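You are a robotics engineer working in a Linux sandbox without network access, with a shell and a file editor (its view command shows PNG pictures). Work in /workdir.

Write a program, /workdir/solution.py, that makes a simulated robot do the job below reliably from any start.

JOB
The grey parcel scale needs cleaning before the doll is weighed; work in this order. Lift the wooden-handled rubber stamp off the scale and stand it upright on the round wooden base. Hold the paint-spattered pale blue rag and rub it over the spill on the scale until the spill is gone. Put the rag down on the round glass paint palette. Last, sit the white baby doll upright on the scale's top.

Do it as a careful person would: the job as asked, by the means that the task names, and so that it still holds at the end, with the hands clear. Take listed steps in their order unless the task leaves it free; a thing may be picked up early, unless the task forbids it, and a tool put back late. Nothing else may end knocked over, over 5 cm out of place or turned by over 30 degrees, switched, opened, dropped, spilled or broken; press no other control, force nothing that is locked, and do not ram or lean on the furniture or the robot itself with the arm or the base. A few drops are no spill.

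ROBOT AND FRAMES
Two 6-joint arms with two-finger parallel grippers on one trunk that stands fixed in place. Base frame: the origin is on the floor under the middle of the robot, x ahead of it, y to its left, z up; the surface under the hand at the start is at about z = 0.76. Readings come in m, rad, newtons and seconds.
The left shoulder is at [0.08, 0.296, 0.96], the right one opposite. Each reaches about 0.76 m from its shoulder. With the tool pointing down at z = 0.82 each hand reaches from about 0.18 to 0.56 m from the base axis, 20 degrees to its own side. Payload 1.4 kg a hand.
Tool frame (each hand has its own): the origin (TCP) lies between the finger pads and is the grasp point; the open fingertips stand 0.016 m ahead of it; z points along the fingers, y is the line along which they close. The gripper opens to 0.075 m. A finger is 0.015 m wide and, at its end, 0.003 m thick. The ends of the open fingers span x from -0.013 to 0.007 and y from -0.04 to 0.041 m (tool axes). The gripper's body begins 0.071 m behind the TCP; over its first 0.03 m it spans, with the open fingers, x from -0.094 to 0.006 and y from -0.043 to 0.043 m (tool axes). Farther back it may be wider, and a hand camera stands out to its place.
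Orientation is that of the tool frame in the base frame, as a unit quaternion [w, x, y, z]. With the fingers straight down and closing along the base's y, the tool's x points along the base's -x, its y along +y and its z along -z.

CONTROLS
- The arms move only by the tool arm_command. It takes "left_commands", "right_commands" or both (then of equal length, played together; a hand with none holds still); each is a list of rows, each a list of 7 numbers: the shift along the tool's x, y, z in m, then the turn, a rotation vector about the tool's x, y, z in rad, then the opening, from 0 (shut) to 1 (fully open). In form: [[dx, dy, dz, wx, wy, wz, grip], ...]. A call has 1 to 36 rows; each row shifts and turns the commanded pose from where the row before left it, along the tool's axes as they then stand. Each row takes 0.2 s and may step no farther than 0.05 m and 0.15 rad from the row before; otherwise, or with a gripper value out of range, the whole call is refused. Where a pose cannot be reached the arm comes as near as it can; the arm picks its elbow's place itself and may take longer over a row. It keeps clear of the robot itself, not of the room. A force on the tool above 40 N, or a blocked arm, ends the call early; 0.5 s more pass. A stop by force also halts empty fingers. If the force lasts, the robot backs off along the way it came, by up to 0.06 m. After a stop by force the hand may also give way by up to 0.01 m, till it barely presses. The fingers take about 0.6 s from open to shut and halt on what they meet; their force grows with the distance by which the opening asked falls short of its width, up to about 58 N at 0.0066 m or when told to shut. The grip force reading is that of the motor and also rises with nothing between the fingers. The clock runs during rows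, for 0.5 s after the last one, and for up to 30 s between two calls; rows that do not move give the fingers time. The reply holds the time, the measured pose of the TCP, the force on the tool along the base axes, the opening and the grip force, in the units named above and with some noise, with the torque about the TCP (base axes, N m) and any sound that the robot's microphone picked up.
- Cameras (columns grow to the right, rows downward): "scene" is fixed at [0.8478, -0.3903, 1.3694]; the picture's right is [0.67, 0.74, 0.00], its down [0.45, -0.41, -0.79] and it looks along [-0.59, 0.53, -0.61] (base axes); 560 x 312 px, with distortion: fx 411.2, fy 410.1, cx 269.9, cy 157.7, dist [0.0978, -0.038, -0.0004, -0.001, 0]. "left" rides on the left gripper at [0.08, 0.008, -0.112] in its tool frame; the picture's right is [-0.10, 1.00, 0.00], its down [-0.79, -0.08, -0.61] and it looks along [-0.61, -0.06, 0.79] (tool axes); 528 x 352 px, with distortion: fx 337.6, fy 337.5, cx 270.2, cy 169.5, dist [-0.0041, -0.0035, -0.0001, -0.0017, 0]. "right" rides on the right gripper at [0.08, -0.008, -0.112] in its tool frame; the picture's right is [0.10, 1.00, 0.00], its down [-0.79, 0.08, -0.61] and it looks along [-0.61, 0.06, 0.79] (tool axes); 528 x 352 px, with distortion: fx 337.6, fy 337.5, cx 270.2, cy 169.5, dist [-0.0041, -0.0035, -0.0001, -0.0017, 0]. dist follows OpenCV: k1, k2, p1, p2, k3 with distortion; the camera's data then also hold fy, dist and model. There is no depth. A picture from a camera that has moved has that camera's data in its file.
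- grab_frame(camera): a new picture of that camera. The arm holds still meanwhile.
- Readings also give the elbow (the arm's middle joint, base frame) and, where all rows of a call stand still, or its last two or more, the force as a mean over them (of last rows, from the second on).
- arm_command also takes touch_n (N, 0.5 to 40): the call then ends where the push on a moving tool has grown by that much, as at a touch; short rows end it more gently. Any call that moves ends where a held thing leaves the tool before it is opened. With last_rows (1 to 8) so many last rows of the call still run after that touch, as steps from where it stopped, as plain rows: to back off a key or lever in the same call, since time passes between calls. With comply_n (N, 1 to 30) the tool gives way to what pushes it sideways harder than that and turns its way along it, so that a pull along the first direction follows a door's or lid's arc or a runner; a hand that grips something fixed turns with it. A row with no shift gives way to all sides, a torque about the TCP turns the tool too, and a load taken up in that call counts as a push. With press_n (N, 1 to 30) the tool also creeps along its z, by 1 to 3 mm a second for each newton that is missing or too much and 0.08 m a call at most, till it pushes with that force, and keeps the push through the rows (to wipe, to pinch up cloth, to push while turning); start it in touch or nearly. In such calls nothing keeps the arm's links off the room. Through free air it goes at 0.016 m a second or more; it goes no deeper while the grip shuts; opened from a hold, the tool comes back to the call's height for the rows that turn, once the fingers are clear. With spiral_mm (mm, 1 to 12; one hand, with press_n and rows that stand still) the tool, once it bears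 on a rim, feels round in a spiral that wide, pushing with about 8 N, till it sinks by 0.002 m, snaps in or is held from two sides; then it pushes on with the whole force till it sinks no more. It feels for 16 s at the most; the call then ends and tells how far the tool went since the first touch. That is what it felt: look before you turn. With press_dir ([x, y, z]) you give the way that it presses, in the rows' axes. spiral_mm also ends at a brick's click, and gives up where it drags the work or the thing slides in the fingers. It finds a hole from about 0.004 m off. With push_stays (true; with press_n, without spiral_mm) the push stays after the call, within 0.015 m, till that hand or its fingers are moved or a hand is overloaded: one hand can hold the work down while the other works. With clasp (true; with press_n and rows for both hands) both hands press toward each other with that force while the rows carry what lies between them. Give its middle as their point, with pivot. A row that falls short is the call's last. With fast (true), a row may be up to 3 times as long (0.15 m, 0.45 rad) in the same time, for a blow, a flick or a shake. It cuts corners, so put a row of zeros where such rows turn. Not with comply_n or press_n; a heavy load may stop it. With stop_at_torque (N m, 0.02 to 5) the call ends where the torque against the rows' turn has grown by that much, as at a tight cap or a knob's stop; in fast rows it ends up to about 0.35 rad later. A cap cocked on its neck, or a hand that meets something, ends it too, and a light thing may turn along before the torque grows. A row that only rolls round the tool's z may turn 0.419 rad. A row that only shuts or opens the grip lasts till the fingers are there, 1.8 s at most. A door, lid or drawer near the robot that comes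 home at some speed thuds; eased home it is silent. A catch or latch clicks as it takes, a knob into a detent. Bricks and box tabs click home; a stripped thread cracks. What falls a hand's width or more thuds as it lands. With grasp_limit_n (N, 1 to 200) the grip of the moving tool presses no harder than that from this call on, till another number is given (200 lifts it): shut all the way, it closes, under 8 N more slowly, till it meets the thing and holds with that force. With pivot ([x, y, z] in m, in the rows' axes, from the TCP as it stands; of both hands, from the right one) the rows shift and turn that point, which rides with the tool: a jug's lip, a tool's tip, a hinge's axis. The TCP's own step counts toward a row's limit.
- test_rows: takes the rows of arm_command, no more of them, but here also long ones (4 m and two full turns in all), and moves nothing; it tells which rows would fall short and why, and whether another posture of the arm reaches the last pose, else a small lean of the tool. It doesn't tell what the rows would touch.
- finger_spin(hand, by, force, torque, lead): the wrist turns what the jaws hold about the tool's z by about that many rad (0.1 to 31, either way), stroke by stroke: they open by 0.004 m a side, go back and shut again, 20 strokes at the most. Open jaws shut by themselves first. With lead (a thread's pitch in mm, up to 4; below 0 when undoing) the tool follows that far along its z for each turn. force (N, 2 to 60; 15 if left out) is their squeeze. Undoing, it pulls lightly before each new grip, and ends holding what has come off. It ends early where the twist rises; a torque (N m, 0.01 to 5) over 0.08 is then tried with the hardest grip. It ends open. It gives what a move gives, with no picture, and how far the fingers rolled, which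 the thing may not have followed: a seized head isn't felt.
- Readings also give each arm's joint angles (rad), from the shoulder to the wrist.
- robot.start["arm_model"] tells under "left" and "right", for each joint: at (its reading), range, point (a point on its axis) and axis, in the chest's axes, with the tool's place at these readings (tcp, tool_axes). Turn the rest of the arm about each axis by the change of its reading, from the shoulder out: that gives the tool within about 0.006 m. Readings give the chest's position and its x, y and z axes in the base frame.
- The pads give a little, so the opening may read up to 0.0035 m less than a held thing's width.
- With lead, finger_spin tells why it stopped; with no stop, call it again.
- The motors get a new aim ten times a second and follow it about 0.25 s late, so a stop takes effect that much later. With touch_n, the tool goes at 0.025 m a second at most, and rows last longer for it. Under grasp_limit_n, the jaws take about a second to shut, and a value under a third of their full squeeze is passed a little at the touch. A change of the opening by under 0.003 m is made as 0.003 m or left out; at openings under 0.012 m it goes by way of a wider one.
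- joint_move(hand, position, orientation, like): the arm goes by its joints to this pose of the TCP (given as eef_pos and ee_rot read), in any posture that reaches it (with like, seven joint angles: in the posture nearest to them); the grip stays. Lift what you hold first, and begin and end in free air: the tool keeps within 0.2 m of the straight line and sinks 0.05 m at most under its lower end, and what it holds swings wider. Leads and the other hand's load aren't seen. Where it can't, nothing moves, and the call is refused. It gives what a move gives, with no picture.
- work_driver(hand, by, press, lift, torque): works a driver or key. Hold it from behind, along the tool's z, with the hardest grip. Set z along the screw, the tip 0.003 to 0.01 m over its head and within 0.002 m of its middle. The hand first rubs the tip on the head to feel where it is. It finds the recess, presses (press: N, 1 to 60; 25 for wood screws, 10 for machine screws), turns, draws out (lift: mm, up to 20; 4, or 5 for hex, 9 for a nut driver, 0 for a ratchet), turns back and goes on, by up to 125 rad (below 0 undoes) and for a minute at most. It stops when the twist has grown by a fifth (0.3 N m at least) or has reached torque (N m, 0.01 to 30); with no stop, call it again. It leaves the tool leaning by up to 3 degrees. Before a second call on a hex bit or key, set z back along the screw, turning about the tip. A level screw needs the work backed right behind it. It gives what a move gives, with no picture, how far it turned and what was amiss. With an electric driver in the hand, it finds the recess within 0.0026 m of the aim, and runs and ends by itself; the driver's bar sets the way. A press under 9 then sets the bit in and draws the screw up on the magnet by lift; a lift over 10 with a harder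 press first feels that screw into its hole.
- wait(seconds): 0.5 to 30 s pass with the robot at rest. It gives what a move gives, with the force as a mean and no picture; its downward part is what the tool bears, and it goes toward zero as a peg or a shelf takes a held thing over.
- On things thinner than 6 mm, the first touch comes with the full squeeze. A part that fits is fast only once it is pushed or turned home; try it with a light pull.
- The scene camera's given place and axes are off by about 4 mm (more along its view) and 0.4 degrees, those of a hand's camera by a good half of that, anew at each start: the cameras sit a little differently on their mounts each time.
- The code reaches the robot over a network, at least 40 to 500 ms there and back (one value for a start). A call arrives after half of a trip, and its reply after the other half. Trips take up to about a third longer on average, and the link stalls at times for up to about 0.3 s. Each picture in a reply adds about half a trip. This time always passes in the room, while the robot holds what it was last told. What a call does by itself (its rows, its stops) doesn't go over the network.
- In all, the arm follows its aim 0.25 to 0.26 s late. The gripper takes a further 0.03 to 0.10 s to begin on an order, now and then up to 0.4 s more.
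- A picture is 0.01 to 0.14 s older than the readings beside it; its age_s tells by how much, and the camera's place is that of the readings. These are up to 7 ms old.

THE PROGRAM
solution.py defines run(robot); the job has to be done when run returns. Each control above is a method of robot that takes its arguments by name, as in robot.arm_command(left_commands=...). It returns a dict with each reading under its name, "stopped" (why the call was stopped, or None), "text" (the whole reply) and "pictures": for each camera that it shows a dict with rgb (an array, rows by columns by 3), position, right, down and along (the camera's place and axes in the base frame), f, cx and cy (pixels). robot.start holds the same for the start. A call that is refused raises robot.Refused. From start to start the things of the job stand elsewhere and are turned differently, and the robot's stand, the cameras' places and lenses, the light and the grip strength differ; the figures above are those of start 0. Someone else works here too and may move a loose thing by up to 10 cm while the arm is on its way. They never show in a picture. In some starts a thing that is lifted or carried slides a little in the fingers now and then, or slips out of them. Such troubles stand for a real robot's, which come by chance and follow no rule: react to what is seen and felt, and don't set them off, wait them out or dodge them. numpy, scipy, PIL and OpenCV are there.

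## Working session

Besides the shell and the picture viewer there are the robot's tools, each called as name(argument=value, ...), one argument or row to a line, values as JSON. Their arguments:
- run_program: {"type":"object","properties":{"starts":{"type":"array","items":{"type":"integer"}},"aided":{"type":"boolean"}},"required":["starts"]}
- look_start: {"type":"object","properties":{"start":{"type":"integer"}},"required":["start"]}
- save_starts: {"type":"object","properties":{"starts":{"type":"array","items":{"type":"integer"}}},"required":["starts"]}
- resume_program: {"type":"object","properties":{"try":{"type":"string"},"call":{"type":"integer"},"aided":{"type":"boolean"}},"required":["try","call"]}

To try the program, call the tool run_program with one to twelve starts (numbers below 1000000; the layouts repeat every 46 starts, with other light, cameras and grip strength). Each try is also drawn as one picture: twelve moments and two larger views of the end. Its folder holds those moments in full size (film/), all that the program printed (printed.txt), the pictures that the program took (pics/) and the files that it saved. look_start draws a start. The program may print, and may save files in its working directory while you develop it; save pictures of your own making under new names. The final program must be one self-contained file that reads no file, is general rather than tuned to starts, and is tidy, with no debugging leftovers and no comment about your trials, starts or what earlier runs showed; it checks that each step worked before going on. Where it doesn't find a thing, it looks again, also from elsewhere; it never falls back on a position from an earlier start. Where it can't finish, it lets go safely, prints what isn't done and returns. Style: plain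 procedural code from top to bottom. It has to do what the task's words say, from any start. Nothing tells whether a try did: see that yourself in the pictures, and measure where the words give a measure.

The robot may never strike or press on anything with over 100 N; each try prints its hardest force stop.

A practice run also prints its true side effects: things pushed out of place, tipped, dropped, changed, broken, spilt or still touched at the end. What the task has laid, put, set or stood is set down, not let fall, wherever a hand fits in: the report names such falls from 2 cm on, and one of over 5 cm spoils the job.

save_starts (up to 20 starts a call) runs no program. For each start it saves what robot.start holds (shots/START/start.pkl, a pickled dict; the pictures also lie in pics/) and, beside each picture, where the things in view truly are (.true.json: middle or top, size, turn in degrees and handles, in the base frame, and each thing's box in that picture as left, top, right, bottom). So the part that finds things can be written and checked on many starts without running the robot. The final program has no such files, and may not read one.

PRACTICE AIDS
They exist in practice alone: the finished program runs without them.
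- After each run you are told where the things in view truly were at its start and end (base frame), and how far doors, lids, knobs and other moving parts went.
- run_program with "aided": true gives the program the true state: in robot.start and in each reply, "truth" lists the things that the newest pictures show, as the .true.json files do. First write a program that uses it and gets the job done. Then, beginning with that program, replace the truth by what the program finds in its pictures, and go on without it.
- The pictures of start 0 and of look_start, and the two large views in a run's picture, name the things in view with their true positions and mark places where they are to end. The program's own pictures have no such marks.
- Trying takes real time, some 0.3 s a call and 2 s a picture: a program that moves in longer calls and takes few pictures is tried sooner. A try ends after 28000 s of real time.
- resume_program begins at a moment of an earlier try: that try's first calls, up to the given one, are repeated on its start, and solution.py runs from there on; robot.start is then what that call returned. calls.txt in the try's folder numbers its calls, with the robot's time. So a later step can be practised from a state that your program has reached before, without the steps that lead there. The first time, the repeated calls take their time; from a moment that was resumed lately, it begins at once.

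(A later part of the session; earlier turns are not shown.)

run_program(
  starts=[2346,2348,2350,2353,2357,2360],
  aided=true,
)

```text
start 2346: the program ran to its end; ended at 278 s after 229 calls; force stops 0; side effects: doll tipped; doll head is still touched; picture: runs/024_start2346/film.png
truly, at the start (base frame, m): rubber stamp middle [0.349, 0.114, 0.817], turned -11.0 degrees; display base top [0.501, -0.034, 0.771], turned 106.0 degrees; paint rag middle [0.253, 0.358, 0.761], its own corners [[0.143, 0.451, 0.761], [0.158, 0.254, 0.761], [0.356, 0.268, 0.761], [0.341, 0.465, 0.761]], 100% lying open; glass lid palette middle [0.493, 0.36, 0.768], turned -159.0 degrees; baby doll middle [0.23, -0.223, 0.795], turned -106.0 degrees; parcel scale pan top [0.298, 0.12, 0.778], turned -90.0 degrees; parcel scale tare button middle [0.194, 0.065, 0.779], slid to -0.0 (shut 0.0, open 0.002); parcel scale middle [0.28, 0.12, 0.769], turned -90.0 degrees; doll left arm middle [0.257, -0.195, 0.805], turned to -0.0 degrees (shut 0.0, open 60.0); doll head middle [0.232, -0.224, 0.86], turned to 0.0 degrees (shut 0.0, open 90.0); doll left leg middle [0.267, -0.207, 0.771], turned to -0.0 degrees (shut 0.0, open 80.0); doll right arm middle [0.238, -0.262, 0.805], turned to -0.0 degrees (shut 0.0, open 60.0); display base middle [0.501, -0.034, 0.766], turned 106.0 degrees; doll right leg middle [0.253, -0.256, 0.771], turned to -0.0 degrees (shut 0.0, open 80.0); moss bag middle [0.529, 0.09, 0.77]; silicone finger cap middle [0.448, 0.507, 0.767], turned 161.0 degrees
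truly, at the end (base frame, m): rubber stamp middle [0.506, -0.033, 0.811], turned 138.0 degrees; display base top [0.501, -0.034, 0.771], turned 106.0 degrees; paint rag middle [0.253, 0.358, 0.761], its own corners [[0.143, 0.451, 0.761], [0.158, 0.254, 0.761], [0.356, 0.268, 0.761], [0.341, 0.465, 0.761]], 100% lying open; glass lid palette middle [0.493, 0.36, 0.768], turned -159.0 degrees; baby doll middle [0.221, -0.002, 0.794], turned -105.0 degrees; parcel scale pan top [0.298, 0.12, 0.778], turned -90.0 degrees; silicone finger cap middle [0.448, 0.507, 0.767], turned 161.0 degrees; silicone finger cap middle [0.5, 0.523, 0.767], turned -137.0 degrees; parcel scale middle [0.28, 0.12, 0.769], turned -90.0 degrees; silicone finger cap middle [0.53, 0.601, 0.767], turned -161.0 degrees; doll right leg middle [0.253, -0.031, 0.811], turned to 0.0 degrees (shut 0.0, open 80.0); parcel scale tare button middle [0.194, 0.065, 0.779], slid to -0.0 (shut 0.0, open 0.002); doll right arm middle [0.223, -0.021, 0.83], turned to -0.0 degrees (shut 0.0, open 60.0); doll head middle [0.188, 0.036, 0.836], turned to -0.1 degrees (shut 0.0, open 90.0); glue gun trigger middle [0.563, 0.649, 0.777], turned to -0.0 degrees (shut 0.0, open 17.0)
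truly, parts that move: parcel scale tare button slides from 0 (shut) to 2 (open) mm: -0 at the start, -0 to -0 on the way, -0 at the end; doll left arm turns from 0 (shut) to 60 (open) degrees: -0 at the start, -0 to -0 on the way, 0 at the end; doll head turns from 0 (shut) to 90 (open) degrees: 0 at the start, -0.2 to 0 on the way, -0.1 at the end; doll left leg turns from 0 (shut) to 80 (open) degrees: -0 at the start, -0 to -0 on the way, 0 at the end; doll right arm turns from 0 (shut) to 60 (open) degrees: -0 at the start, -0 to -0 on the way, -0 at the end; doll right leg turns from 0 (shut) to 80 (open) degrees: -0 at the start, -0 to -0 on the way, 0 at the end; glue gun trigger turns from 0 (shut) to 17 (open) degrees: -0 at the start, -0 to -0 on the way, -0 at the end; glue gun switch slides from 0 (shut) to 8 (open) mm: 8 at the start, 8 to 8 on the way, 8 at the end

start 2348: the program ran to its end; ended at 532 s after 415 calls; force stops 0; side effects: none; picture: runs/024_start2348/film.png
truly, at the start (base frame, m): rubber stamp middle [0.433, 0.107, 0.817], turned -140.0 degrees; display base top [0.647, -0.09, 0.771], turned -123.0 degrees; paint rag middle [0.353, 0.358, 0.761], its own corners [[0.243, 0.451, 0.761], [0.258, 0.254, 0.761], [0.456, 0.268, 0.761], [0.441, 0.465, 0.761]], 100% lying open; glass lid palette middle [0.585, 0.366, 0.768], turned 14.0 degrees; baby doll middle [0.287, -0.089, 0.795], turned 123.0 degrees; parcel scale pan top [0.398, 0.12, 0.778], turned -90.0 degrees; doll head middle [0.285, -0.09, 0.86], turned to 0.0 degrees (shut 0.0, open 90.0); doll right arm middle [0.253, -0.07, 0.805], turned to -0.0 degrees (shut 0.0, open 60.0); doll left arm middle [0.291, -0.128, 0.805], turned to -0.0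 degrees (shut 0.0, open 60.0); parcel scale tare button middle [0.294, 0.065, 0.779], slid to -0.0 (shut 0.0, open 0.002); doll right leg middle [0.247, -0.085, 0.771], turned to 0.0 degrees (shut 0.0, open 80.0); doll left leg middle [0.275, -0.127, 0.771], turned to 0.0 degrees (shut 0.0, open 80.0); parcel scale middle [0.38, 0.12, 0.769], turned -90.0 degrees; silicone finger cap middle [0.548, 0.507, 0.767], turned 161.0 degrees; silicone finger cap middle [0.6, 0.523, 0.767], turned -137.0 degrees; moss bag middle [0.629, 0.09, 0.77]
truly, at the end (base frame, m): rubber stamp middle [0.65, -0.09, 0.811], turned -170.0 degrees; display base top [0.647, -0.09, 0.771], turned -123.0 degrees; paint rag middle [0.353, 0.358, 0.761], its own corners [[0.243, 0.451, 0.761], [0.258, 0.254, 0.761], [0.456, 0.268, 0.761], [0.441, 0.465, 0.761]], 100% lying open; glass lid palette middle [0.585, 0.366, 0.768], turned 14.0 degrees; baby doll middle [0.399, 0.123, 0.813], turned 15.0 degrees; parcel scale pan top [0.398, 0.12, 0.778], turned -90.0 degrees; doll left arm middle [0.361, 0.132, 0.823], turned to -0.0 degrees (shut 0.0, open 60.0); doll head middle [0.399, 0.125, 0.878], turned to 0.4 degrees (shut 0.0, open 90.0); doll left leg middle [0.367, 0.147, 0.789], turned to 0.0 degrees (shut 0.0, open 80.0); doll right arm middle [0.428, 0.15, 0.823], turned to -0.0 degrees (shut 0.0, open 60.0); doll right leg middle [0.416, 0.16, 0.789], turned to 0.0 degrees (shut 0.0, open 80.0); silicone finger cap middle [0.548, 0.507, 0.767], turned 161.0 degrees; parcel scale middle [0.38, 0.12, 0.769], turned -90.0 degrees; parcel scale tare button middle [0.294, 0.065, 0.779], slid to -0.0 (shut 0.0, open 0.002)
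truly, parts that move: doll head turns from 0 (shut) to 90 (open) degrees: 0 at the start, -0.7 to 0.6 on the way, 0.4 at the end; doll right arm turns from 0 (shut) to 60 (open) degrees: -0 at the start, -0 to -0 on the way, -0 at the end; doll left arm turns from 0 (shut) to 60 (open) degrees: -0 at the start, -0 to -0 on the way, -0 at the end; parcel scale tare button slides from 0 (shut) to 2 (open) mm: -0 at the start, -0 to -0 on the way, -0 at the end; doll right leg turns from 0 (shut) to 80 (open) degrees: 0 at the start, 0 to 0 on the way, 0 at the end; doll left leg turns from 0 (shut) to 80 (open) degrees: 0 at the start, 0 to 0.1 on the way, 0 at the end

start 2350: the program ran to its end; ended at 390 s after 261 calls; force stops 0; side effects: doll tipped; picture: runs/024_start2350/film.png
truly, at the start (base frame, m): rubber stamp middle [0.402, 0.082, 0.817], turned -90.0 degrees; display base top [0.454, -0.115, 0.771], turned -8.0 degrees; paint rag middle [0.303, 0.308, 0.761], its own corners [[0.193, 0.401, 0.761], [0.208, 0.204, 0.761], [0.406, 0.218, 0.761], [0.391, 0.415, 0.761]], 100% lying open; glass lid palette middle [0.542, 0.304, 0.768], turned 114.0 degrees; baby doll middle [0.216, -0.089, 0.795], turned -175.0 degrees; parcel scale pan top [0.348, 0.07, 0.778], turned -90.0 degrees; doll head middle [0.216, -0.091, 0.86], turned to -0.0 degrees (shut 0.0, open 90.0); doll left arm middle [0.252, -0.104, 0.805], turned to -0.0 degrees (shut 0.0, open 60.0); doll right arm middle [0.183, -0.11, 0.805], turned to -0.0 degrees (shut 0.0, open 60.0); parcel scale tare button middle [0.244, 0.015, 0.779], slid to -0.0 (shut 0.0, open 0.002); doll left leg middle [0.244, -0.118, 0.771], turned to -0.0 degrees (shut 0.0, open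 80.0); doll right leg middle [0.193, -0.122, 0.771], turned to -0.0 degrees (shut 0.0, open 80.0); parcel scale middle [0.33, 0.07, 0.769], turned -90.0 degrees; display base middle [0.454, -0.115, 0.766], turned -8.0 degrees; silicone finger cap middle [0.498, 0.457, 0.767], turned 161.0 degrees; moss bag middle [0.579, 0.04, 0.77]
truly, at the end (base frame, m): rubber stamp middle [0.456, -0.12, 0.811], turned -119.0 degrees; display base top [0.454, -0.115, 0.771], turned -7.0 degrees; paint rag middle [0.303, 0.308, 0.761], its own corners [[0.193, 0.401, 0.761], [0.208, 0.204, 0.761], [0.406, 0.218, 0.761], [0.391, 0.415, 0.761]], 100% lying open; glass lid palette middle [0.542, 0.304, 0.768], turned 114.0 degrees; baby doll middle [0.314, -0.032, 0.793], turned -171.0 degrees; parcel scale pan top [0.348, 0.07, 0.778], turned -90.0 degrees; silicone finger cap middle [0.498, 0.457, 0.767], turned 161.0 degrees; silicone finger cap middle [0.55, 0.473, 0.767], turned -137.0 degrees; doll left leg middle [0.332, -0.068, 0.817], turned to 0.0 degrees (shut 0.0, open 80.0); silicone finger cap middle [0.58, 0.551, 0.767], turned -161.0 degrees; doll right leg middle [0.301, -0.073, 0.776], turned to 0.0 degrees (shut 0.0, open 80.0); parcel scale middle [0.33, 0.07, 0.769], turned -90.0 degrees; doll left arm middle [0.32, -0.037, 0.833], turned to -0.0 degrees (shut 0.0, open 60.0); doll right arm middle [0.278, -0.044, 0.778], turned to -0.0 degrees (shut 0.0, open 60.0)
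truly, parts that move: doll head turns from 0 (shut) to 90 (open) degrees: -0 at the start, -0 to 1.1 on the way, 1 at the end; doll left arm turns from 0 (shut) to 60 (open) degrees: -0 at the start, -0 to -0 on the way, -0 at the end; doll right arm turns from 0 (shut) to 60 (open) degrees: -0 at the start, -0 to -0 on the way, -0 at the end; parcel scale tare button slides from 0 (shut) to 2 (open) mm: -0 at the start, -0 to -0 on the way, -0 at the end; doll left leg turns from 0 (shut) to 80 (open) degrees: -0 at the start, -0 to -0 on the way, 0 at the end; doll right leg turns from 0 (shut) to 80 (open) degrees: -0 at the start, -0 to -0 on the way, 0 at the end

start 2353: the program ran to its end; ended at 234 s after 170 calls; force stops 0; side effects: doll tipped; picture: runs/024_start2353/film.png
truly, at the start (base frame, m): rubber stamp middle [0.509, 0.059, 0.817], turned 3.0 degrees; display base top [0.555, -0.183, 0.771], turned -66.0 degrees; paint rag middle [0.403, 0.308, 0.761], its own corners [[0.293, 0.401, 0.761], [0.308, 0.204, 0.761], [0.506, 0.218, 0.761], [0.491, 0.415, 0.761]], 100% lying open; glass lid palette middle [0.641, 0.302, 0.768], turned 89.0 degrees; baby doll middle [0.325, -0.243, 0.795], turned -10.0 degrees; parcel scale pan top [0.448, 0.07, 0.778], turned -90.0 degrees; doll head middle [0.325, -0.241, 0.86], turned to -0.0 degrees (shut 0.0, open 90.0); doll left arm middle [0.294, -0.219, 0.805], turned to -0.0 degrees (shut 0.0, open 60.0); doll left leg middle [0.305, -0.208, 0.771], turned to -0.0 degrees (shut 0.0, open 80.0); parcel scale tare button middle [0.344, 0.015, 0.779], slid to -0.0 (shut 0.0, open 0.002); doll right arm middle [0.362, -0.231, 0.805], turned to -0.0 degrees (shut 0.0, open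 60.0); parcel scale middle [0.43, 0.07, 0.769], turned -90.0 degrees; doll right leg middle [0.356, -0.217, 0.771], turned to -0.0 degrees (shut 0.0, open 80.0); display base middle [0.555, -0.183, 0.766], turned -66.0 degrees; silicone finger cap middle [0.598, 0.457, 0.767], turned 161.0 degrees; moss bag middle [0.679, 0.04, 0.77]
truly, at the end (base frame, m): rubber stamp middle [0.547, -0.182, 0.811], turned -39.0 degrees; display base top [0.555, -0.183, 0.771], turned -66.0 degrees; paint rag middle [0.403, 0.308, 0.761], its own corners [[0.293, 0.401, 0.761], [0.308, 0.204, 0.761], [0.506, 0.218, 0.761], [0.491, 0.415, 0.761]], 100% lying open; glass lid palette middle [0.641, 0.302, 0.768], turned 89.0 degrees; baby doll middle [0.425, -0.147, 0.787], turned 26.0 degrees; parcel scale pan top [0.448, 0.07, 0.778], turned -90.0 degrees; doll left arm middle [0.417, -0.16, 0.824], turned to -0.0 degrees (shut 0.0, open 60.0); doll head middle [0.458, -0.203, 0.793], turned to 0.4 degrees (shut 0.0, open 90.0); doll left leg middle [0.414, -0.123, 0.825], turned to 0.4 degrees (shut 0.0, open 80.0); silicone finger cap middle [0.598, 0.457, 0.767], turned 161.0 degrees; doll right arm middle [0.463, -0.138, 0.777], turned to -0.0 degrees (shut 0.0, open 60.0); doll right leg middle [0.448, -0.107, 0.79], turned to 0.0 degrees (shut 0.0, open 80.0)
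truly, parts that move: doll head turns from 0 (shut) to 90 (open) degrees: -0 at the start, -0 to 1.2 on the way, 0.4 at the end; doll left arm turns from 0 (shut) to 60 (open) degrees: -0 at the start, -0 to -0 on the way, -0 at the end; doll left leg turns from 0 (shut) to 80 (open) degrees: -0 at the start, -0 to 0.4 on the way, 0.4 at the end; parcel scale tare button slides from 0 (shut) to 2 (open) mm: -0 at the start, -0 to -0 on the way, -0 at the end; doll right arm turns from 0 (shut) to 60 (open) degrees: -0 at the start, -0 to -0 on the way, -0 at the end; doll right leg turns from 0 (shut) to 80 (open) degrees: -0 at the start, -0 to -0 on the way, 0 at the end

start 2357: the program ran to its end; ended at 254 s after 211 calls; force stops 0; side effects: none; picture: runs/024_start2357/film.png
truly, at the start (base frame, m): rubber stamp middle [0.342, 0.062, 0.817], turned 57.0 degrees; display base top [0.498, -0.195, 0.771], turned -130.0 degrees; paint rag middle [0.253, 0.308, 0.761], its own corners [[0.143, 0.401, 0.761], [0.158, 0.204, 0.761], [0.356, 0.218, 0.761], [0.341, 0.415, 0.761]], 100% lying open; glass lid palette middle [0.515, 0.254, 0.768], turned 176.0 degrees; baby doll middle [0.269, -0.201, 0.795], turned 130.0 degrees; parcel scale pan top [0.298, 0.07, 0.778], turned -90.0 degrees; doll head middle [0.267, -0.202, 0.86], turned to -0.0 degrees (shut 0.0, open 90.0); doll right arm middle [0.233, -0.186, 0.805], turned to -0.0 degrees (shut 0.0, open 60.0); doll right leg middle [0.229, -0.201, 0.771], turned to 0.0 degrees (shut 0.0, open 80.0); parcel scale middle [0.28, 0.07, 0.769], turned -90.0 degrees; display base middle [0.498, -0.195, 0.766], turned -130.0 degrees; moss bag middle [0.529, 0.04, 0.77]; glue trimming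 middle [0.602, 0.138, 0.761], its own corners [[0.588, 0.15, 0.761], [0.603, 0.132, 0.761], [0.614, 0.13, 0.761], [0.616, 0.137, 0.761]], 100% lying open; silicone finger cap middle [0.448, 0.457, 0.767], turned 161.0 degrees; yarn comb middle [0.67, -0.09, 0.762], turned -82.0 degrees; silicone finger cap middle [0.5, 0.473, 0.767], turned -137.0 degrees
truly, at the end (base frame, m): rubber stamp middle [0.496, -0.194, 0.811], turned 160.0 degrees; display base top [0.498, -0.195, 0.771], turned -130.0 degrees; paint rag middle [0.253, 0.308, 0.761], its own corners [[0.143, 0.401, 0.761], [0.158, 0.204, 0.761], [0.356, 0.218, 0.761], [0.341, 0.415, 0.761]], 100% lying open; glass lid palette middle [0.515, 0.254, 0.768], turned 176.0 degrees; baby doll middle [0.305, 0.074, 0.813], turned 168.0 degrees; parcel scale pan top [0.298, 0.07, 0.778], turned -90.0 degrees; silicone finger cap middle [0.448, 0.457, 0.767], turned 161.0 degrees; silicone finger cap middle [0.5, 0.473, 0.767], turned -137.0 degrees; doll head middle [0.304, 0.072, 0.878], turned to 0.5 degrees (shut 0.0, open 90.0); doll right arm middle [0.267, 0.063, 0.823], turned to -0.0 degrees (shut 0.0, open 60.0); parcel scale middle [0.28, 0.07, 0.769], turned -90.0 degrees; doll left arm middle [0.335, 0.049, 0.823], turned to -0.0 degrees (shut 0.0, open 60.0); display base middle [0.498, -0.195, 0.766], turned -130.0 degrees; doll left leg middle [0.323, 0.038, 0.789], turned to 0.0 degrees (shut 0.0, open 80.0)
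truly, parts that move: doll head turns from 0 (shut) to 90 (open) degrees: -0 at the start, -0 to 0.6 on the way, 0.5 at the end; doll right arm turns from 0 (shut) to 60 (open) degrees: -0 at the start, -0 to -0 on the way, -0 at the end; doll right leg turns from 0 (shut) to 80 (open) degrees: 0 at the start, 0 to 0 on the way, 0 at the end; parcel scale tare button slides from 0 (shut) to 2 (open) mm: -0 at the start, -0 to -0 on the way, -0 at the end; loaded glue stick slides from 0 (shut) to 110 (open) mm: 0 at the start, 0 to 0 on the way, 0 at the end; doll left arm turns from 0 (shut) to 60 (open) degrees: -0 at the start, -0 to -0 on the way, -0 at the end; doll left leg turns from 0 (shut) to 80 (open) degrees: -0 at the start, -0 to -0 on the way, 0 at the end

start 2360: the program ran to its end; ended at 352 s after 270 calls; force stops 0; side effects: none; picture: runs/024_start2360/film.png
truly, at the start (base frame, m): rubber stamp middle [0.335, 0.109, 0.817], turned -86.0 degrees; display base top [0.545, -0.071, 0.771], turned -89.0 degrees; paint rag middle [0.253, 0.358, 0.761], its own corners [[0.143, 0.451, 0.761], [0.158, 0.254, 0.761], [0.356, 0.268, 0.761], [0.341, 0.465, 0.761]], 100% lying open; glass lid palette middle [0.467, 0.365, 0.768], turned 172.0 degrees; baby doll middle [0.211, -0.113, 0.795], turned -76.0 degrees; parcel scale pan top [0.298, 0.12, 0.778], turned -90.0 degrees; doll head middle [0.213, -0.113, 0.86], turned to 0.0 degrees (shut 0.0, open 90.0); doll left arm middle [0.22, -0.075, 0.805], turned to -0.0 degrees (shut 0.0, open 60.0); parcel scale tare button middle [0.194, 0.065, 0.779], slid to -0.0 (shut 0.0, open 0.002); doll left leg middle [0.235, -0.081, 0.771], turned to 0.0 degrees (shut 0.0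, open 80.0); doll right arm middle [0.237, -0.142, 0.805], turned to -0.0 degrees (shut 0.0, open 60.0); parcel scale middle [0.28, 0.12, 0.769], turned -90.0 degrees; doll right leg middle [0.247, -0.13, 0.771], turned to 0.0 degrees (shut 0.0, open 80.0); moss bag middle [0.529, 0.09, 0.77]; display base middle [0.545, -0.071, 0.766], turned -89.0 degrees; silicone finger cap middle [0.448, 0.507, 0.767], turned 161.0 degrees
truly, at the end (base frame, m): rubber stamp middle [0.543, -0.072, 0.811], turned -119.0 degrees; display base top [0.545, -0.071, 0.771], turned -89.0 degrees; paint rag middle [0.253, 0.358, 0.761], its own corners [[0.143, 0.451, 0.761], [0.158, 0.254, 0.761], [0.356, 0.268, 0.761], [0.341, 0.465, 0.761]], 100% lying open; glass lid palette middle [0.467, 0.365, 0.768], turned 172.0 degrees; baby doll middle [0.297, 0.116, 0.813], turned -55.0 degrees; parcel scale pan top [0.298, 0.12, 0.778], turned -90.0 degrees; doll left arm middle [0.292, 0.155, 0.823], turned to -0.0 degrees (shut 0.0, open 60.0); silicone finger cap middle [0.448, 0.507, 0.767], turned 161.0 degrees; doll head middle [0.298, 0.117, 0.878], turned to -0.0 degrees (shut 0.0, open 90.0); doll left leg middle [0.307, 0.155, 0.789], turned to 0.0 degrees (shut 0.0, open 80.0); silicone finger cap middle [0.5, 0.523, 0.767], turned -137.0 degrees; parcel scale middle [0.28, 0.12, 0.769], turned -90.0 degrees; doll right arm middle [0.332, 0.098, 0.823], turned to -0.0 degrees (shut 0.0, open 60.0); doll right leg middle [0.337, 0.113, 0.789], turned to 0.0 degrees (shut 0.0, open 80.0); silicone finger cap middle [0.53, 0.601, 0.767], turned -161.0 degrees; parcel scale tare button middle [0.194, 0.065, 0.779], slid to -0.0 (shut 0.0, open 0.002)
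truly, parts that move: doll head turns from 0 (shut) to 90 (open) degrees: 0 at the start, 0 to 0 on the way, -0 at the end; doll left arm turns from 0 (shut) to 60 (open) degrees: -0 at the start, -0 to -0 on the way, -0 at the end; parcel scale tare button slides from 0 (shut) to 2 (open) mm: -0 at the start, -0 to -0 on the way, -0 at the end; doll left leg turns from 0 (shut) to 80 (open) degrees: 0 at the start, 0 to 0 on the way, 0 at the end; doll right arm turns from 0 (shut) to 60 (open) degrees: -0 at the start, -0 to -0 on the way, -0 at the end; doll right leg turns from 0 (shut) to 80 (open) degrees: 0 at the start, 0 to 0 on the way, 0 at the end
```

```bash
cd /workdir/runs/; for d in 024*; do echo $d; cut -c1-210 $d/log.txt | grep "DROP\|FINAL\|< plan_raise\|< set_down\|grasp False\|STOP\|Trace\|Error"; done
```

```text
024_start2346
  53.8   STOP right stamp None [] [0.431, 0.022, 0.856] 0.0748
  55.9   DROP stamp (array([0.47 , 0.087, 0.788]), array([0.471, 0.065, 0.783]), 77)
  68.0   < plan_raise (left,<(3, 3)>,<(3, 3)>) 
 105.1   < set_down None tcp [0.314, 0.161, 0.893] op 0.0748 0.1 Fz -2.0 rubber stamp:[0.287, 0.104, 0.817] tilt 0 baby doll:[0.23, -0.223, 0.795] tilt 0
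 152.8  < set_down None tcp [0.482, -0.056, 0.882] op 0.0748 0.1 Fz -1.9 rubber stamp:[0.506, -0.033, 0.811] tilt 0 baby doll:[0.23, -0.223, 0.795] tilt 0
 159.3 FINAL stamp True (array([ 0.506, -0.033,  0.833]), array([ 0.506, -0.033,  0.811]), 0)
 188.3   STOP right doll None [] [0.275, -0.08, 0.887] 0.0751
 190.4   DROP doll (array([ 0.261, -0.063,  0.875]), array([ 0.25 , -0.039,  0.816]), 23)
 275.5 FINAL doll False (array([0.188, 0.035, 0.836]), array([ 0.221, -0.002,  0.794]), 51)
024_start2348
  54.9   STOP right stamp None [] [0.557, -0.016, 0.849] 0.075
  57.1   DROP stamp (array([ 0.542, -0.01 ,  0.821]), array([ 0.542, -0.01 ,  0.799]), 0)
 104.8  < set_down None tcp [0.587, -0.109, 0.865] op 0.075 0.1 Fz -0.1 rubber stamp:[0.65, -0.09, 0.811] tilt 0 baby doll:[0.287, -0.089, 0.795] tilt 0
 112.1 FINAL stamp True (array([ 0.65 , -0.09 ,  0.833]), array([ 0.65 , -0.09 ,  0.811]), 0)
 141.0   STOP right doll None [] [0.349, 0.046, 0.887] 0.075
 143.2   DROP doll (array([ 0.413, -0.024,  0.793]), array([ 0.35 , -0.016,  0.785]), 84)
 159.2   < plan_raise (left,<(3, 3)>,<(3, 3)>) 
 233.5   < set_down None tcp [0.384, 0.106, 0.851] op 0.075 0.0 Fz -1.8 rubber stamp:[0.65, -0.09, 0.811] tilt 0 baby doll:[0.409, 0.017, 0.791] tilt 63
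 253.3   < plan_raise (left,<(3, 3)>,<(3, 3)>) 
 289.2   < set_down None tcp [0.35, 0.086, 0.938] op 0.075 0.0 Fz -0.7 rubber stamp:[0.65, -0.09, 0.811] tilt 0 baby doll:[0.48, 0.162, 0.8] tilt 102
 346.7   < plan_raise (left,<(3, 3)>,<(3, 3)>) 
 411.2   < set_down None tcp [0.382, 0.106, 0.86] op 0.075 0.0 Fz -2.3 rubber stamp:[0.65, -0.09, 0.811] tilt 0 baby doll:[0.403, 0.007, 0.791] tilt 63
 430.9   < plan_raise (left,<(3, 3)>,<(3, 3)>) 
 468.2   < set_down None tcp [0.35, 0.09, 0.938] op 0.0748 0.0 Fz -1.1 rubber stamp:[0.65, -0.09, 0.811] tilt 0 baby doll:[0.392, 0.124, 0.813] tilt 0
 524.1  < set_down None tcp [0.355, 0.09, 0.924] op 0.0748 0.0 Fz 0.4 rubber stamp:[0.65, -0.09, 0.811] tilt 0 baby doll:[0.399, 0.123, 0.813] tilt 0
 531.9 FINAL doll True (array([0.399, 0.125, 0.878]), array([0.399, 0.123, 0.813]), 0)
024_start2350
  62.9   STOP right stamp None [] [0.424, 0.001, 0.854] 0.0745
  65.2   DROP stamp (array([0.412, 0.034, 0.839]), array([0.412, 0.034, 0.817]), 0)
 116.1  < set_down None tcp [0.431, -0.132, 0.884] op 0.075 0.1 Fz -2.0 rubber stamp:[0.456, -0.12, 0.811] tilt 0 baby doll:[0.216, -0.089, 0.795] tilt 0
 122.8 FINAL stamp True (array([ 0.456, -0.12 ,  0.833]), array([ 0.456, -0.12 ,  0.811]), 0)
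 153.6   STOP right doll None ['stopped in row 5 (right hand): the held thing left the tool; the commanded pose is now the measured one'] [0.251, -0.088, 0.905] 0.0
 197.3   STOP right doll None ['stopped in row 5 (right hand): the held thing left the tool; the commanded pose is now the measured one'] [0.314, 0.019, 0.884] 0.075
 199.6   DROP doll (array([0.27 , 0.006, 0.822]), array([ 0.314, -0.032,  0.793]), 64)
 212.2   < plan_raise (left,<(3, 3)>,<(3, 3)>) 
 222.9   < grasp False tcp [0.26, 0.033, 0.858] op 0.075 0.1 Fz 1.2 rubber stamp:[0.456, -0.12, 0.811] tilt 0 baby doll:[0.314, -0.032, 0.793] tilt 64
 243.0   < plan_raise (left,<(3, 3)>,<(3, 3)>) 
 253.6   < grasp False tcp [0.267, 0.024, 0.863] op 0.075 0.1 Fz -0.5 rubber stamp:[0.456, -0.12, 0.811] tilt 0 baby doll:[0.314, -0.032, 0.793] tilt 64
 273.8   < plan_raise (left,<(3, 3)>,<(3, 3)>) 
 284.7   < grasp False tcp [0.267, 0.024, 0.863] op 0.075 0.1 Fz -0.5 rubber stamp:[0.456, -0.12, 0.811] tilt 0 baby doll:[0.314, -0.032, 0.793] tilt 64
 305.4   < plan_raise (left,<(3, 3)>,<(3, 3)>) 
 316.4   < grasp False tcp [0.268, 0.025, 0.864] op 0.075 0.1 Fz -0.4 rubber stamp:[0.456, -0.12, 0.811] tilt 0 baby doll:[0.314, -0.032, 0.793] tilt 64
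 337.2   < plan_raise (left,<(3, 3)>,<(3, 3)>) 
 348.2   < grasp False tcp [0.268, 0.023, 0.865] op 0.075 0.0 Fz -0.8 rubber stamp:[0.456, -0.12, 0.811] tilt 0 baby doll:[0.314, -0.032, 0.793] tilt 64
 368.9   < plan_raise (left,<(3, 3)>,<(3, 3)>) 
 379.6   < grasp False tcp [0.272, 0.024, 0.864] op 0.075 0.1 Fz -1.7 rubber stamp:[0.456, -0.12, 0.811] tilt 0 baby doll:[0.314, -0.032, 0.793] tilt 64
 389.7 FINAL doll False (array([0.27 , 0.006, 0.822]), array([ 0.314, -0.032,  0.793]), 64)
024_start2353
  62.3   STOP right stamp None [] [0.53, -0.06, 0.86] 0.0748
  64.6   DROP stamp (array([ 0.543, -0.09 ,  0.821]), array([ 0.543, -0.09 ,  0.799]), 0)
 120.8  < set_down None tcp [0.518, -0.199, 0.886] op 0.075 0.0 Fz -2.5 rubber stamp:[0.547, -0.182, 0.811] tilt 0 baby doll:[0.325, -0.243, 0.795] tilt 0
 127.4 FINAL stamp True (array([ 0.547, -0.182,  0.833]), array([ 0.547, -0.182,  0.811]), 0)
 164.8   STOP right doll None [] [0.397, -0.057, 0.887] 0.0748
 167.1   DROP doll (array([ 0.457, -0.163,  0.793]), array([ 0.432, -0.104,  0.787]), 86)
 183.2   < plan_raise (right,<(3, 3)>,<(3, 3)>) 
 207.5   STOP right doll None ['stopped in row 10 (right hand): the held thing left the tool; the commanded pose is now the measured one'] [0.446, -0.169, 0.864] 0.0
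 229.6   < plan_raise None 
 229.6 FINAL doll False (array([ 0.458, -0.203,  0.793]), array([ 0.425, -0.147,  0.787]), 86)
024_start2357
  53.4   STOP right stamp None [] [0.397, -0.04, 0.85] 0.0745
  55.6   DROP stamp (array([0.372, 0.014, 0.793]), array([0.39 , 0.003, 0.786]), 71)
  71.3   < plan_raise (left,<(3, 3)>,<(3, 3)>) 
 112.0   < set_down None tcp [0.317, 0.118, 0.9] op 0.0749 0.1 Fz -2.1 rubber stamp:[0.285, 0.053, 0.817] tilt 0 baby doll:[0.269, -0.201, 0.795] tilt 0
 173.3  < set_down None tcp [0.469, -0.186, 0.885] op 0.0749 0.1 Fz -2.8 rubber stamp:[0.496, -0.194, 0.811] tilt 0 baby doll:[0.269, -0.201, 0.795] tilt 0
 180.3 FINAL stamp True (array([ 0.496, -0.194,  0.833]), array([ 0.496, -0.194,  0.811]), 0)
 206.4   STOP right doll None [] [0.277, -0.038, 0.886] 0.0749
 208.6   DROP doll (array([ 0.281, -0.003,  0.878]), array([ 0.282, -0.002,  0.813]), 0)
 247.6  < set_down None tcp [0.29, 0.065, 0.939] op 0.0745 0.1 Fz -1.6 rubber stamp:[0.496, -0.194, 0.811] tilt 0 baby doll:[0.305, 0.074, 0.813] tilt 0
 253.9 FINAL doll True (array([0.304, 0.072, 0.878]), array([0.305, 0.074, 0.813]), 0)
024_start2360
  52.3   STOP right stamp None [] [0.449, 0.011, 0.857] 0.0746
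  54.4   DROP stamp (array([0.435, 0.034, 0.821]), array([0.435, 0.034, 0.799]), 0)
 100.9  < set_down None tcp [0.507, -0.082, 0.878] op 0.075 0.0 Fz -1.4 rubber stamp:[0.543, -0.072, 0.811] tilt 0 baby doll:[0.211, -0.113, 0.795] tilt 0
 107.3 FINAL stamp True (array([ 0.543, -0.072,  0.833]), array([ 0.543, -0.072,  0.811]), 0)
 132.1   STOP right doll None ['stopped in row 5 (right hand): the held thing left the tool; the commanded pose is now the measured one'] [0.271, -0.046, 0.902] 0.0
 137.4   DROP doll (array([ 0.259, -0.093,  0.86 ]), array([ 0.257, -0.093,  0.795]), 0)
 187.0  < set_down None tcp [0.28, 0.105, 0.931] op 0.075 0.1 Fz -2.9 rubber stamp:[0.543, -0.072, 0.811] tilt 0 baby doll:[0.297, 0.116, 0.813] tilt 0
 197.1   < plan_raise (left,<(3, 3)>,<(3, 3)>) 
 203.8   < grasp False tcp [0.273, 0.07, 0.885] op 0.075 0.1 Fz 3.1 rubber stamp:[0.543, -0.072, 0.811] tilt 0 baby doll:[0.297, 0.116, 0.813] tilt 0
 222.9   < plan_raise (left,<(3, 3)>,<(3, 3)>) 
 229.6   < grasp False tcp [0.276, 0.071, 0.884] op 0.075 0.1 Fz 1.6 rubber stamp:[0.543, -0.072, 0.811] tilt 0 baby doll:[0.297, 0.116, 0.813] tilt 0
 248.8   < plan_raise (left,<(3, 3)>,<(3, 3)>) 
 258.3   < grasp False tcp [0.284, 0.088, 0.853] op 0.075 0.1 Fz 0.3 rubber stamp:[0.543, -0.072, 0.811] tilt 0 baby doll:[0.297, 0.116, 0.813] tilt 0
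 279.1   < plan_raise (left,<(3, 3)>,<(3, 3)>) 
 285.9   < grasp False tcp [0.274, 0.072, 0.884] op 0.075 0.1 Fz 2.0 rubber stamp:[0.543, -0.072, 0.811] tilt 0 baby doll:[0.297, 0.116, 0.813] tilt 0
 305.3   < plan_raise (left,<(3, 3)>,<(3, 3)>) 
 312.2   < grasp False tcp [0.275, 0.069, 0.885] op 0.075 0.1 Fz 2.2 rubber stamp:[0.543, -0.072, 0.811] tilt 0 baby doll:[0.297, 0.116, 0.813] tilt 0
 332.0   < plan_raise (left,<(3, 3)>,<(3, 3)>) 
 341.8   < grasp False tcp [0.284, 0.087, 0.854] op 0.075 0.0 Fz 1.5 rubber stamp:[0.543, -0.072, 0.811] tilt 0 baby doll:[0.297, 0.116, 0.813] tilt 0
 351.9 FINAL doll False (array([0.298, 0.117, 0.878]), array([0.297, 0.116, 0.813]), 0)
```

```bash
cd /workdir/runs/; awk '$1>107 && $1<204' 024_start2360/log.txt | cut -c1-200 | grep -v "find \|spot scale"; echo; awk '$1>128 && $1<182' 024_start2350/log.txt | cut -c1-200 | grep -v "find \|spot scale"
```

```text
 107.3 FINAL stamp True (array([ 0.543, -0.072,  0.833]), array([ 0.543, -0.072,  0.811]), 0)
 107.3 > stand_on right doll scale 0.035
 113.9   spot doll #25 right [0.213, -0.108, 0.853, 0.0] r [0.73] other None shift [ 0 -1  1] err [ 0  5 -7] 0.6s
 113.9  > plan_carry right doll scale
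 113.9  < plan_carry (0.279,<(3, 3)>) tcp [0.169, -0.16, 0.975] op 0.075 0.0 Fz 2.7
 113.9  > grasp right doll <(3, 3)>
 116.3   spot doll #26 right [0.212, -0.106, 0.853, 0.0] r [0.69] other None shift [-1  2  0] err [-1  7 -7] 0.6s
 118.5   spot doll #27 right [0.208, -0.108, 0.857, 0.0] r [0.63] other None shift [-4 -2  4] err [-5  5 -3] 0.9s
 120.9   spot doll #28 right [0.205, -0.109, 0.858, 0.0] r [0.85] other None shift [-3 -1  1] err [-8  4 -2] 1.3s
 123.5   spot doll #29 right [0.205, -0.107, 0.857, 0.0] r [0.84] other None shift [0 2 0] err [-8  6 -3] 1.0s
 126.1  < grasp True tcp [0.202, -0.111, 0.854] op 0.0547 27.2 Fz 0.6 rubber stamp:[0.543, -0.072, 0.811] tilt 0 baby doll:[0.211, -0.113, 0.795] tilt 0
 126.1  > carry_over right scale 0.279 [-0.011, -0.003, 0.001]
 132.1   STOP right doll None ['stopped in row 5 (right hand): the held thing left the tool; the commanded pose is now the measured one'] [0.271, -0.046, 0.902] 0.0
 137.4   DROP doll (array([ 0.259, -0.093,  0.86 ]), array([ 0.257, -0.093,  0.795]), 0)
 137.4  < carry_over False tcp [0.272, -0.015, 0.883] op 0.0746 0.1 Fz -0.5 rubber stamp:[0.543, -0.072, 0.811] tilt 0 baby doll:[0.257, -0.093, 0.795] tilt 0
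 137.4  > stands_on right doll scale 0.035
 141.1   MISS doll #31 right  r [0] other 0.34 shift None err None 0.6s
 141.1  < stands_on False tcp [0.225, 0.011, 0.981] op 0.0746 0.1 Fz -3.2
 144.9   MISS doll #33 right  r [0] other 0.53 shift None err None 0.6s
 146.6   spot doll #34 right [0.256, -0.089, 0.855, -0.0] r [0.57] other 0.59 shift [-16 -74  -2] err [-3  4 -5] 0.7s
 148.6   spot doll #35 right [0.26, -0.087, 0.852, 0.0] r [0.7] other 0.45 shift [ 4  2 -3] err [ 1  6 -8] 0.8s
 148.6  > plan_carry right doll scale
 148.6  < plan_carry (0.279,<(3, 3)>) tcp [0.204, -0.145, 0.976] op 0.0746 0.1 Fz 2.7
 148.6  > grasp right doll <(3, 3)>
 151.3   spot doll #36 right [0.259, -0.085, 0.853, 0.0] r [0.7] other None shift [-1  2  1] err [ 0  8 -7] 1.4s
 153.7   spot doll #37 right [0.258, -0.083, 0.852, -0.0] r [0.59] other 0.28 shift [-1  2  0] err [-1 10 -8] 1.0s
 156.5   spot doll #38 right [0.255, -0.083, 0.855, -0.0] r [0.85] other None shift [-3  0  3] err [-4 10 -5] 1.3s
 160.3   spot doll #39 right [0.254, -0.086, 0.857, 0.0] r [0.71] other 0.35 shift [-1 -3  1] err [-5  7 -3] 1.1s
 163.4   spot doll #40 right [0.254, -0.088, 0.856, -0.0] r [0.71] other None shift [ 0 -2  0] err [-5  5 -4] 1.1s
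 166.3  < grasp True tcp [0.253, -0.087, 0.855] op 0.0546 28.1 Fz 0.7 rubber stamp:[0.543, -0.072, 0.811] tilt 0 baby doll:[0.256, -0.093, 0.796] tilt 1
 166.3  > carry_over right scale 0.279 [-0.007, 0.001, 0.003]
 168.7   > look_past_load right scale 0.279 0.900
 170.0   < look_past_load True tcp [0.276, -0.046, 0.903] op 0.0546 27.9 Fz -1.3
 174.0   > has_moved scale
 174.0   < has_moved False 
 174.0  < carry_over True tcp [0.29, 0.12, 0.9] op 0.0546 27.2 Fz -1.4 rubber stamp:[0.543, -0.072, 0.811] tilt 0 baby doll:[0.294, 0.113, 0.838] tilt 1
 174.0  > set_down right
 174.0   > feel_down right 0.788
 183.7   < feel_down True tcp [0.291, 0.123, 0.875] op 0.0546 27.2 Fz 8.2
 187.0  < set_down None tcp [0.28, 0.105, 0.931] op 0.075 0.1 Fz -2.9 rubber stamp:[0.543, -0.072, 0.811] tilt 0 baby doll:[0.297, 0.116, 0.813] tilt 0
 187.0  > stands_on right doll scale 0.035
 189.0   spot doll #43 right [0.297, 0.117, 0.802, 1.047] r [0.74] other None shift [  7  -5 -72] err [ -1   0 -76] 0.6s
 189.0  < stands_on False tcp [0.225, 0.015, 0.98] op 0.075 0.0 Fz -0.8
 192.4   spot doll #45 right [0.3, 0.116, 0.803, 1.047] r [0.71] other None shift [ 3 -1  1] err [  2  -1 -75] 0.6s
 192.4  > raise_fallen doll
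 197.1   > plan_raise doll
 197.1   < plan_raise (left,<(3, 3)>,<(3, 3)>) 
 197.1   > grasp left doll <(3, 3)>
 203.8    spot doll #46 left [0.291, 0.117, 0.873, -0.0] r [0.6] other 0.48 shift [-9  1 70] err [-7  0 -5] 1.1s
 203.8   < grasp False tcp [0.273, 0.07, 0.885] op 0.075 0.1 Fz 3.1 rubber stamp:[0.543, -0.072, 0.811] tilt 0 baby doll:[0.297, 0.116, 0.813] tilt 0

 129.9   spot doll #24 right [0.224, -0.088, 0.853, 0.0] r [0.74] other None shift [ 0 -1  0] err [ 8  3 -7] 0.6s
 129.9  > plan_carry right doll scale
 129.9  < plan_carry (0.279,<(3, 3)>) tcp [0.182, -0.14, 0.976] op 0.075 0.1 Fz 1.8
 129.9  > grasp right doll <(3, 3)>
 133.2   spot doll #25 right [0.221, -0.091, 0.861, -0.0] r [0.78] other None shift [-3 -3  8] err [5 0 1] 0.8s
 135.7   spot doll #26 right [0.221, -0.09, 0.862, -0.0] r [0.64] other None shift [0 1 1] err [5 1 2] 0.9s
 138.4   spot doll #27 right [0.229, -0.08, 0.857, -0.0] r [0.68] other None shift [ 8 10 -6] err [13 11 -3] 1.5s
 141.6   spot doll #28 right [0.22, -0.09, 0.863, -0.0] r [0.58] other 0.12 shift [-9 -9  7] err [4 1 3] 0.8s
 144.9   spot doll #29 right [0.226, -0.081, 0.858, 0.0] r [0.53] other None shift [ 6  9 -5] err [10 10 -2] 0.8s
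 144.9   MOVED baby doll [ 0.216 -0.089  0.795] -> [ 0.219 -0.092  0.795] -175.0 0
 148.2  < grasp True tcp [0.217, -0.092, 0.861] op 0.0547 27.1 Fz 1.6 rubber stamp:[0.456, -0.12, 0.811] tilt 0 baby doll:[0.219, -0.092, 0.795] tilt 0
 148.2  > carry_over right scale 0.279 [-0.007, -0.004, 0.008]
 153.6   STOP right doll None ['stopped in row 5 (right hand): the held thing left the tool; the commanded pose is now the measured one'] [0.251, -0.088, 0.905] 0.0
 153.6  < carry_over False tcp [0.251, -0.088, 0.905] op 0.0 25.4 Fz 1.1 rubber stamp:[0.456, -0.12, 0.811] tilt 0 baby doll:[0.249, -0.077, 0.797] tilt 6
 153.6  > stands_on right doll scale 0.035
 153.6    MOVED baby doll [ 0.249 -0.077  0.797] -> [ 0.246 -0.08   0.795] -171.0 0
 156.2   MISS doll #30 right  r [0] other 0.34 shift None err None 0.6s
 156.2  < stands_on False tcp [0.265, -0.026, 0.98] op 0.0749 0.1 Fz -3.2
 161.4   spot doll #32 right [0.251, -0.085, 0.861, 0.0] r [0.76] other 0.42 shift [0 3 3] err [ 5 -3  1] 0.7s
 161.4  > plan_carry right doll scale
 161.4  < plan_carry (0.279,<(3, 3)>) tcp [0.204, -0.137, 0.974] op 0.0749 0.1 Fz 2.1
 161.4  > grasp right doll <(3, 3)>
 164.9   spot doll #33 right [0.252, -0.081, 0.861, 0.0] r [0.83] other None shift [1 4 0] err [6 1 1] 0.9s
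 167.8   spot doll #34 right [0.258, -0.074, 0.854, -0.0] r [0.63] other None shift [ 7  7 -6] err [12  8 -6] 1.2s
 171.2   spot doll #35 right [0.25, -0.081, 0.863, 0.0] r [0.7] other None shift [-8 -7  8] err [4 1 3] 1.0s
 174.8   spot doll #36 right [0.251, -0.08, 0.862, -0.0] r [0.71] other None shift [ 0  1 -1] err [5 2 2] 1.4s
 178.8   spot doll #37 right [0.259, -0.072, 0.856, -0.0] r [0.68] other None shift [ 8  8 -6] err [13 10 -4] 1.1s
```

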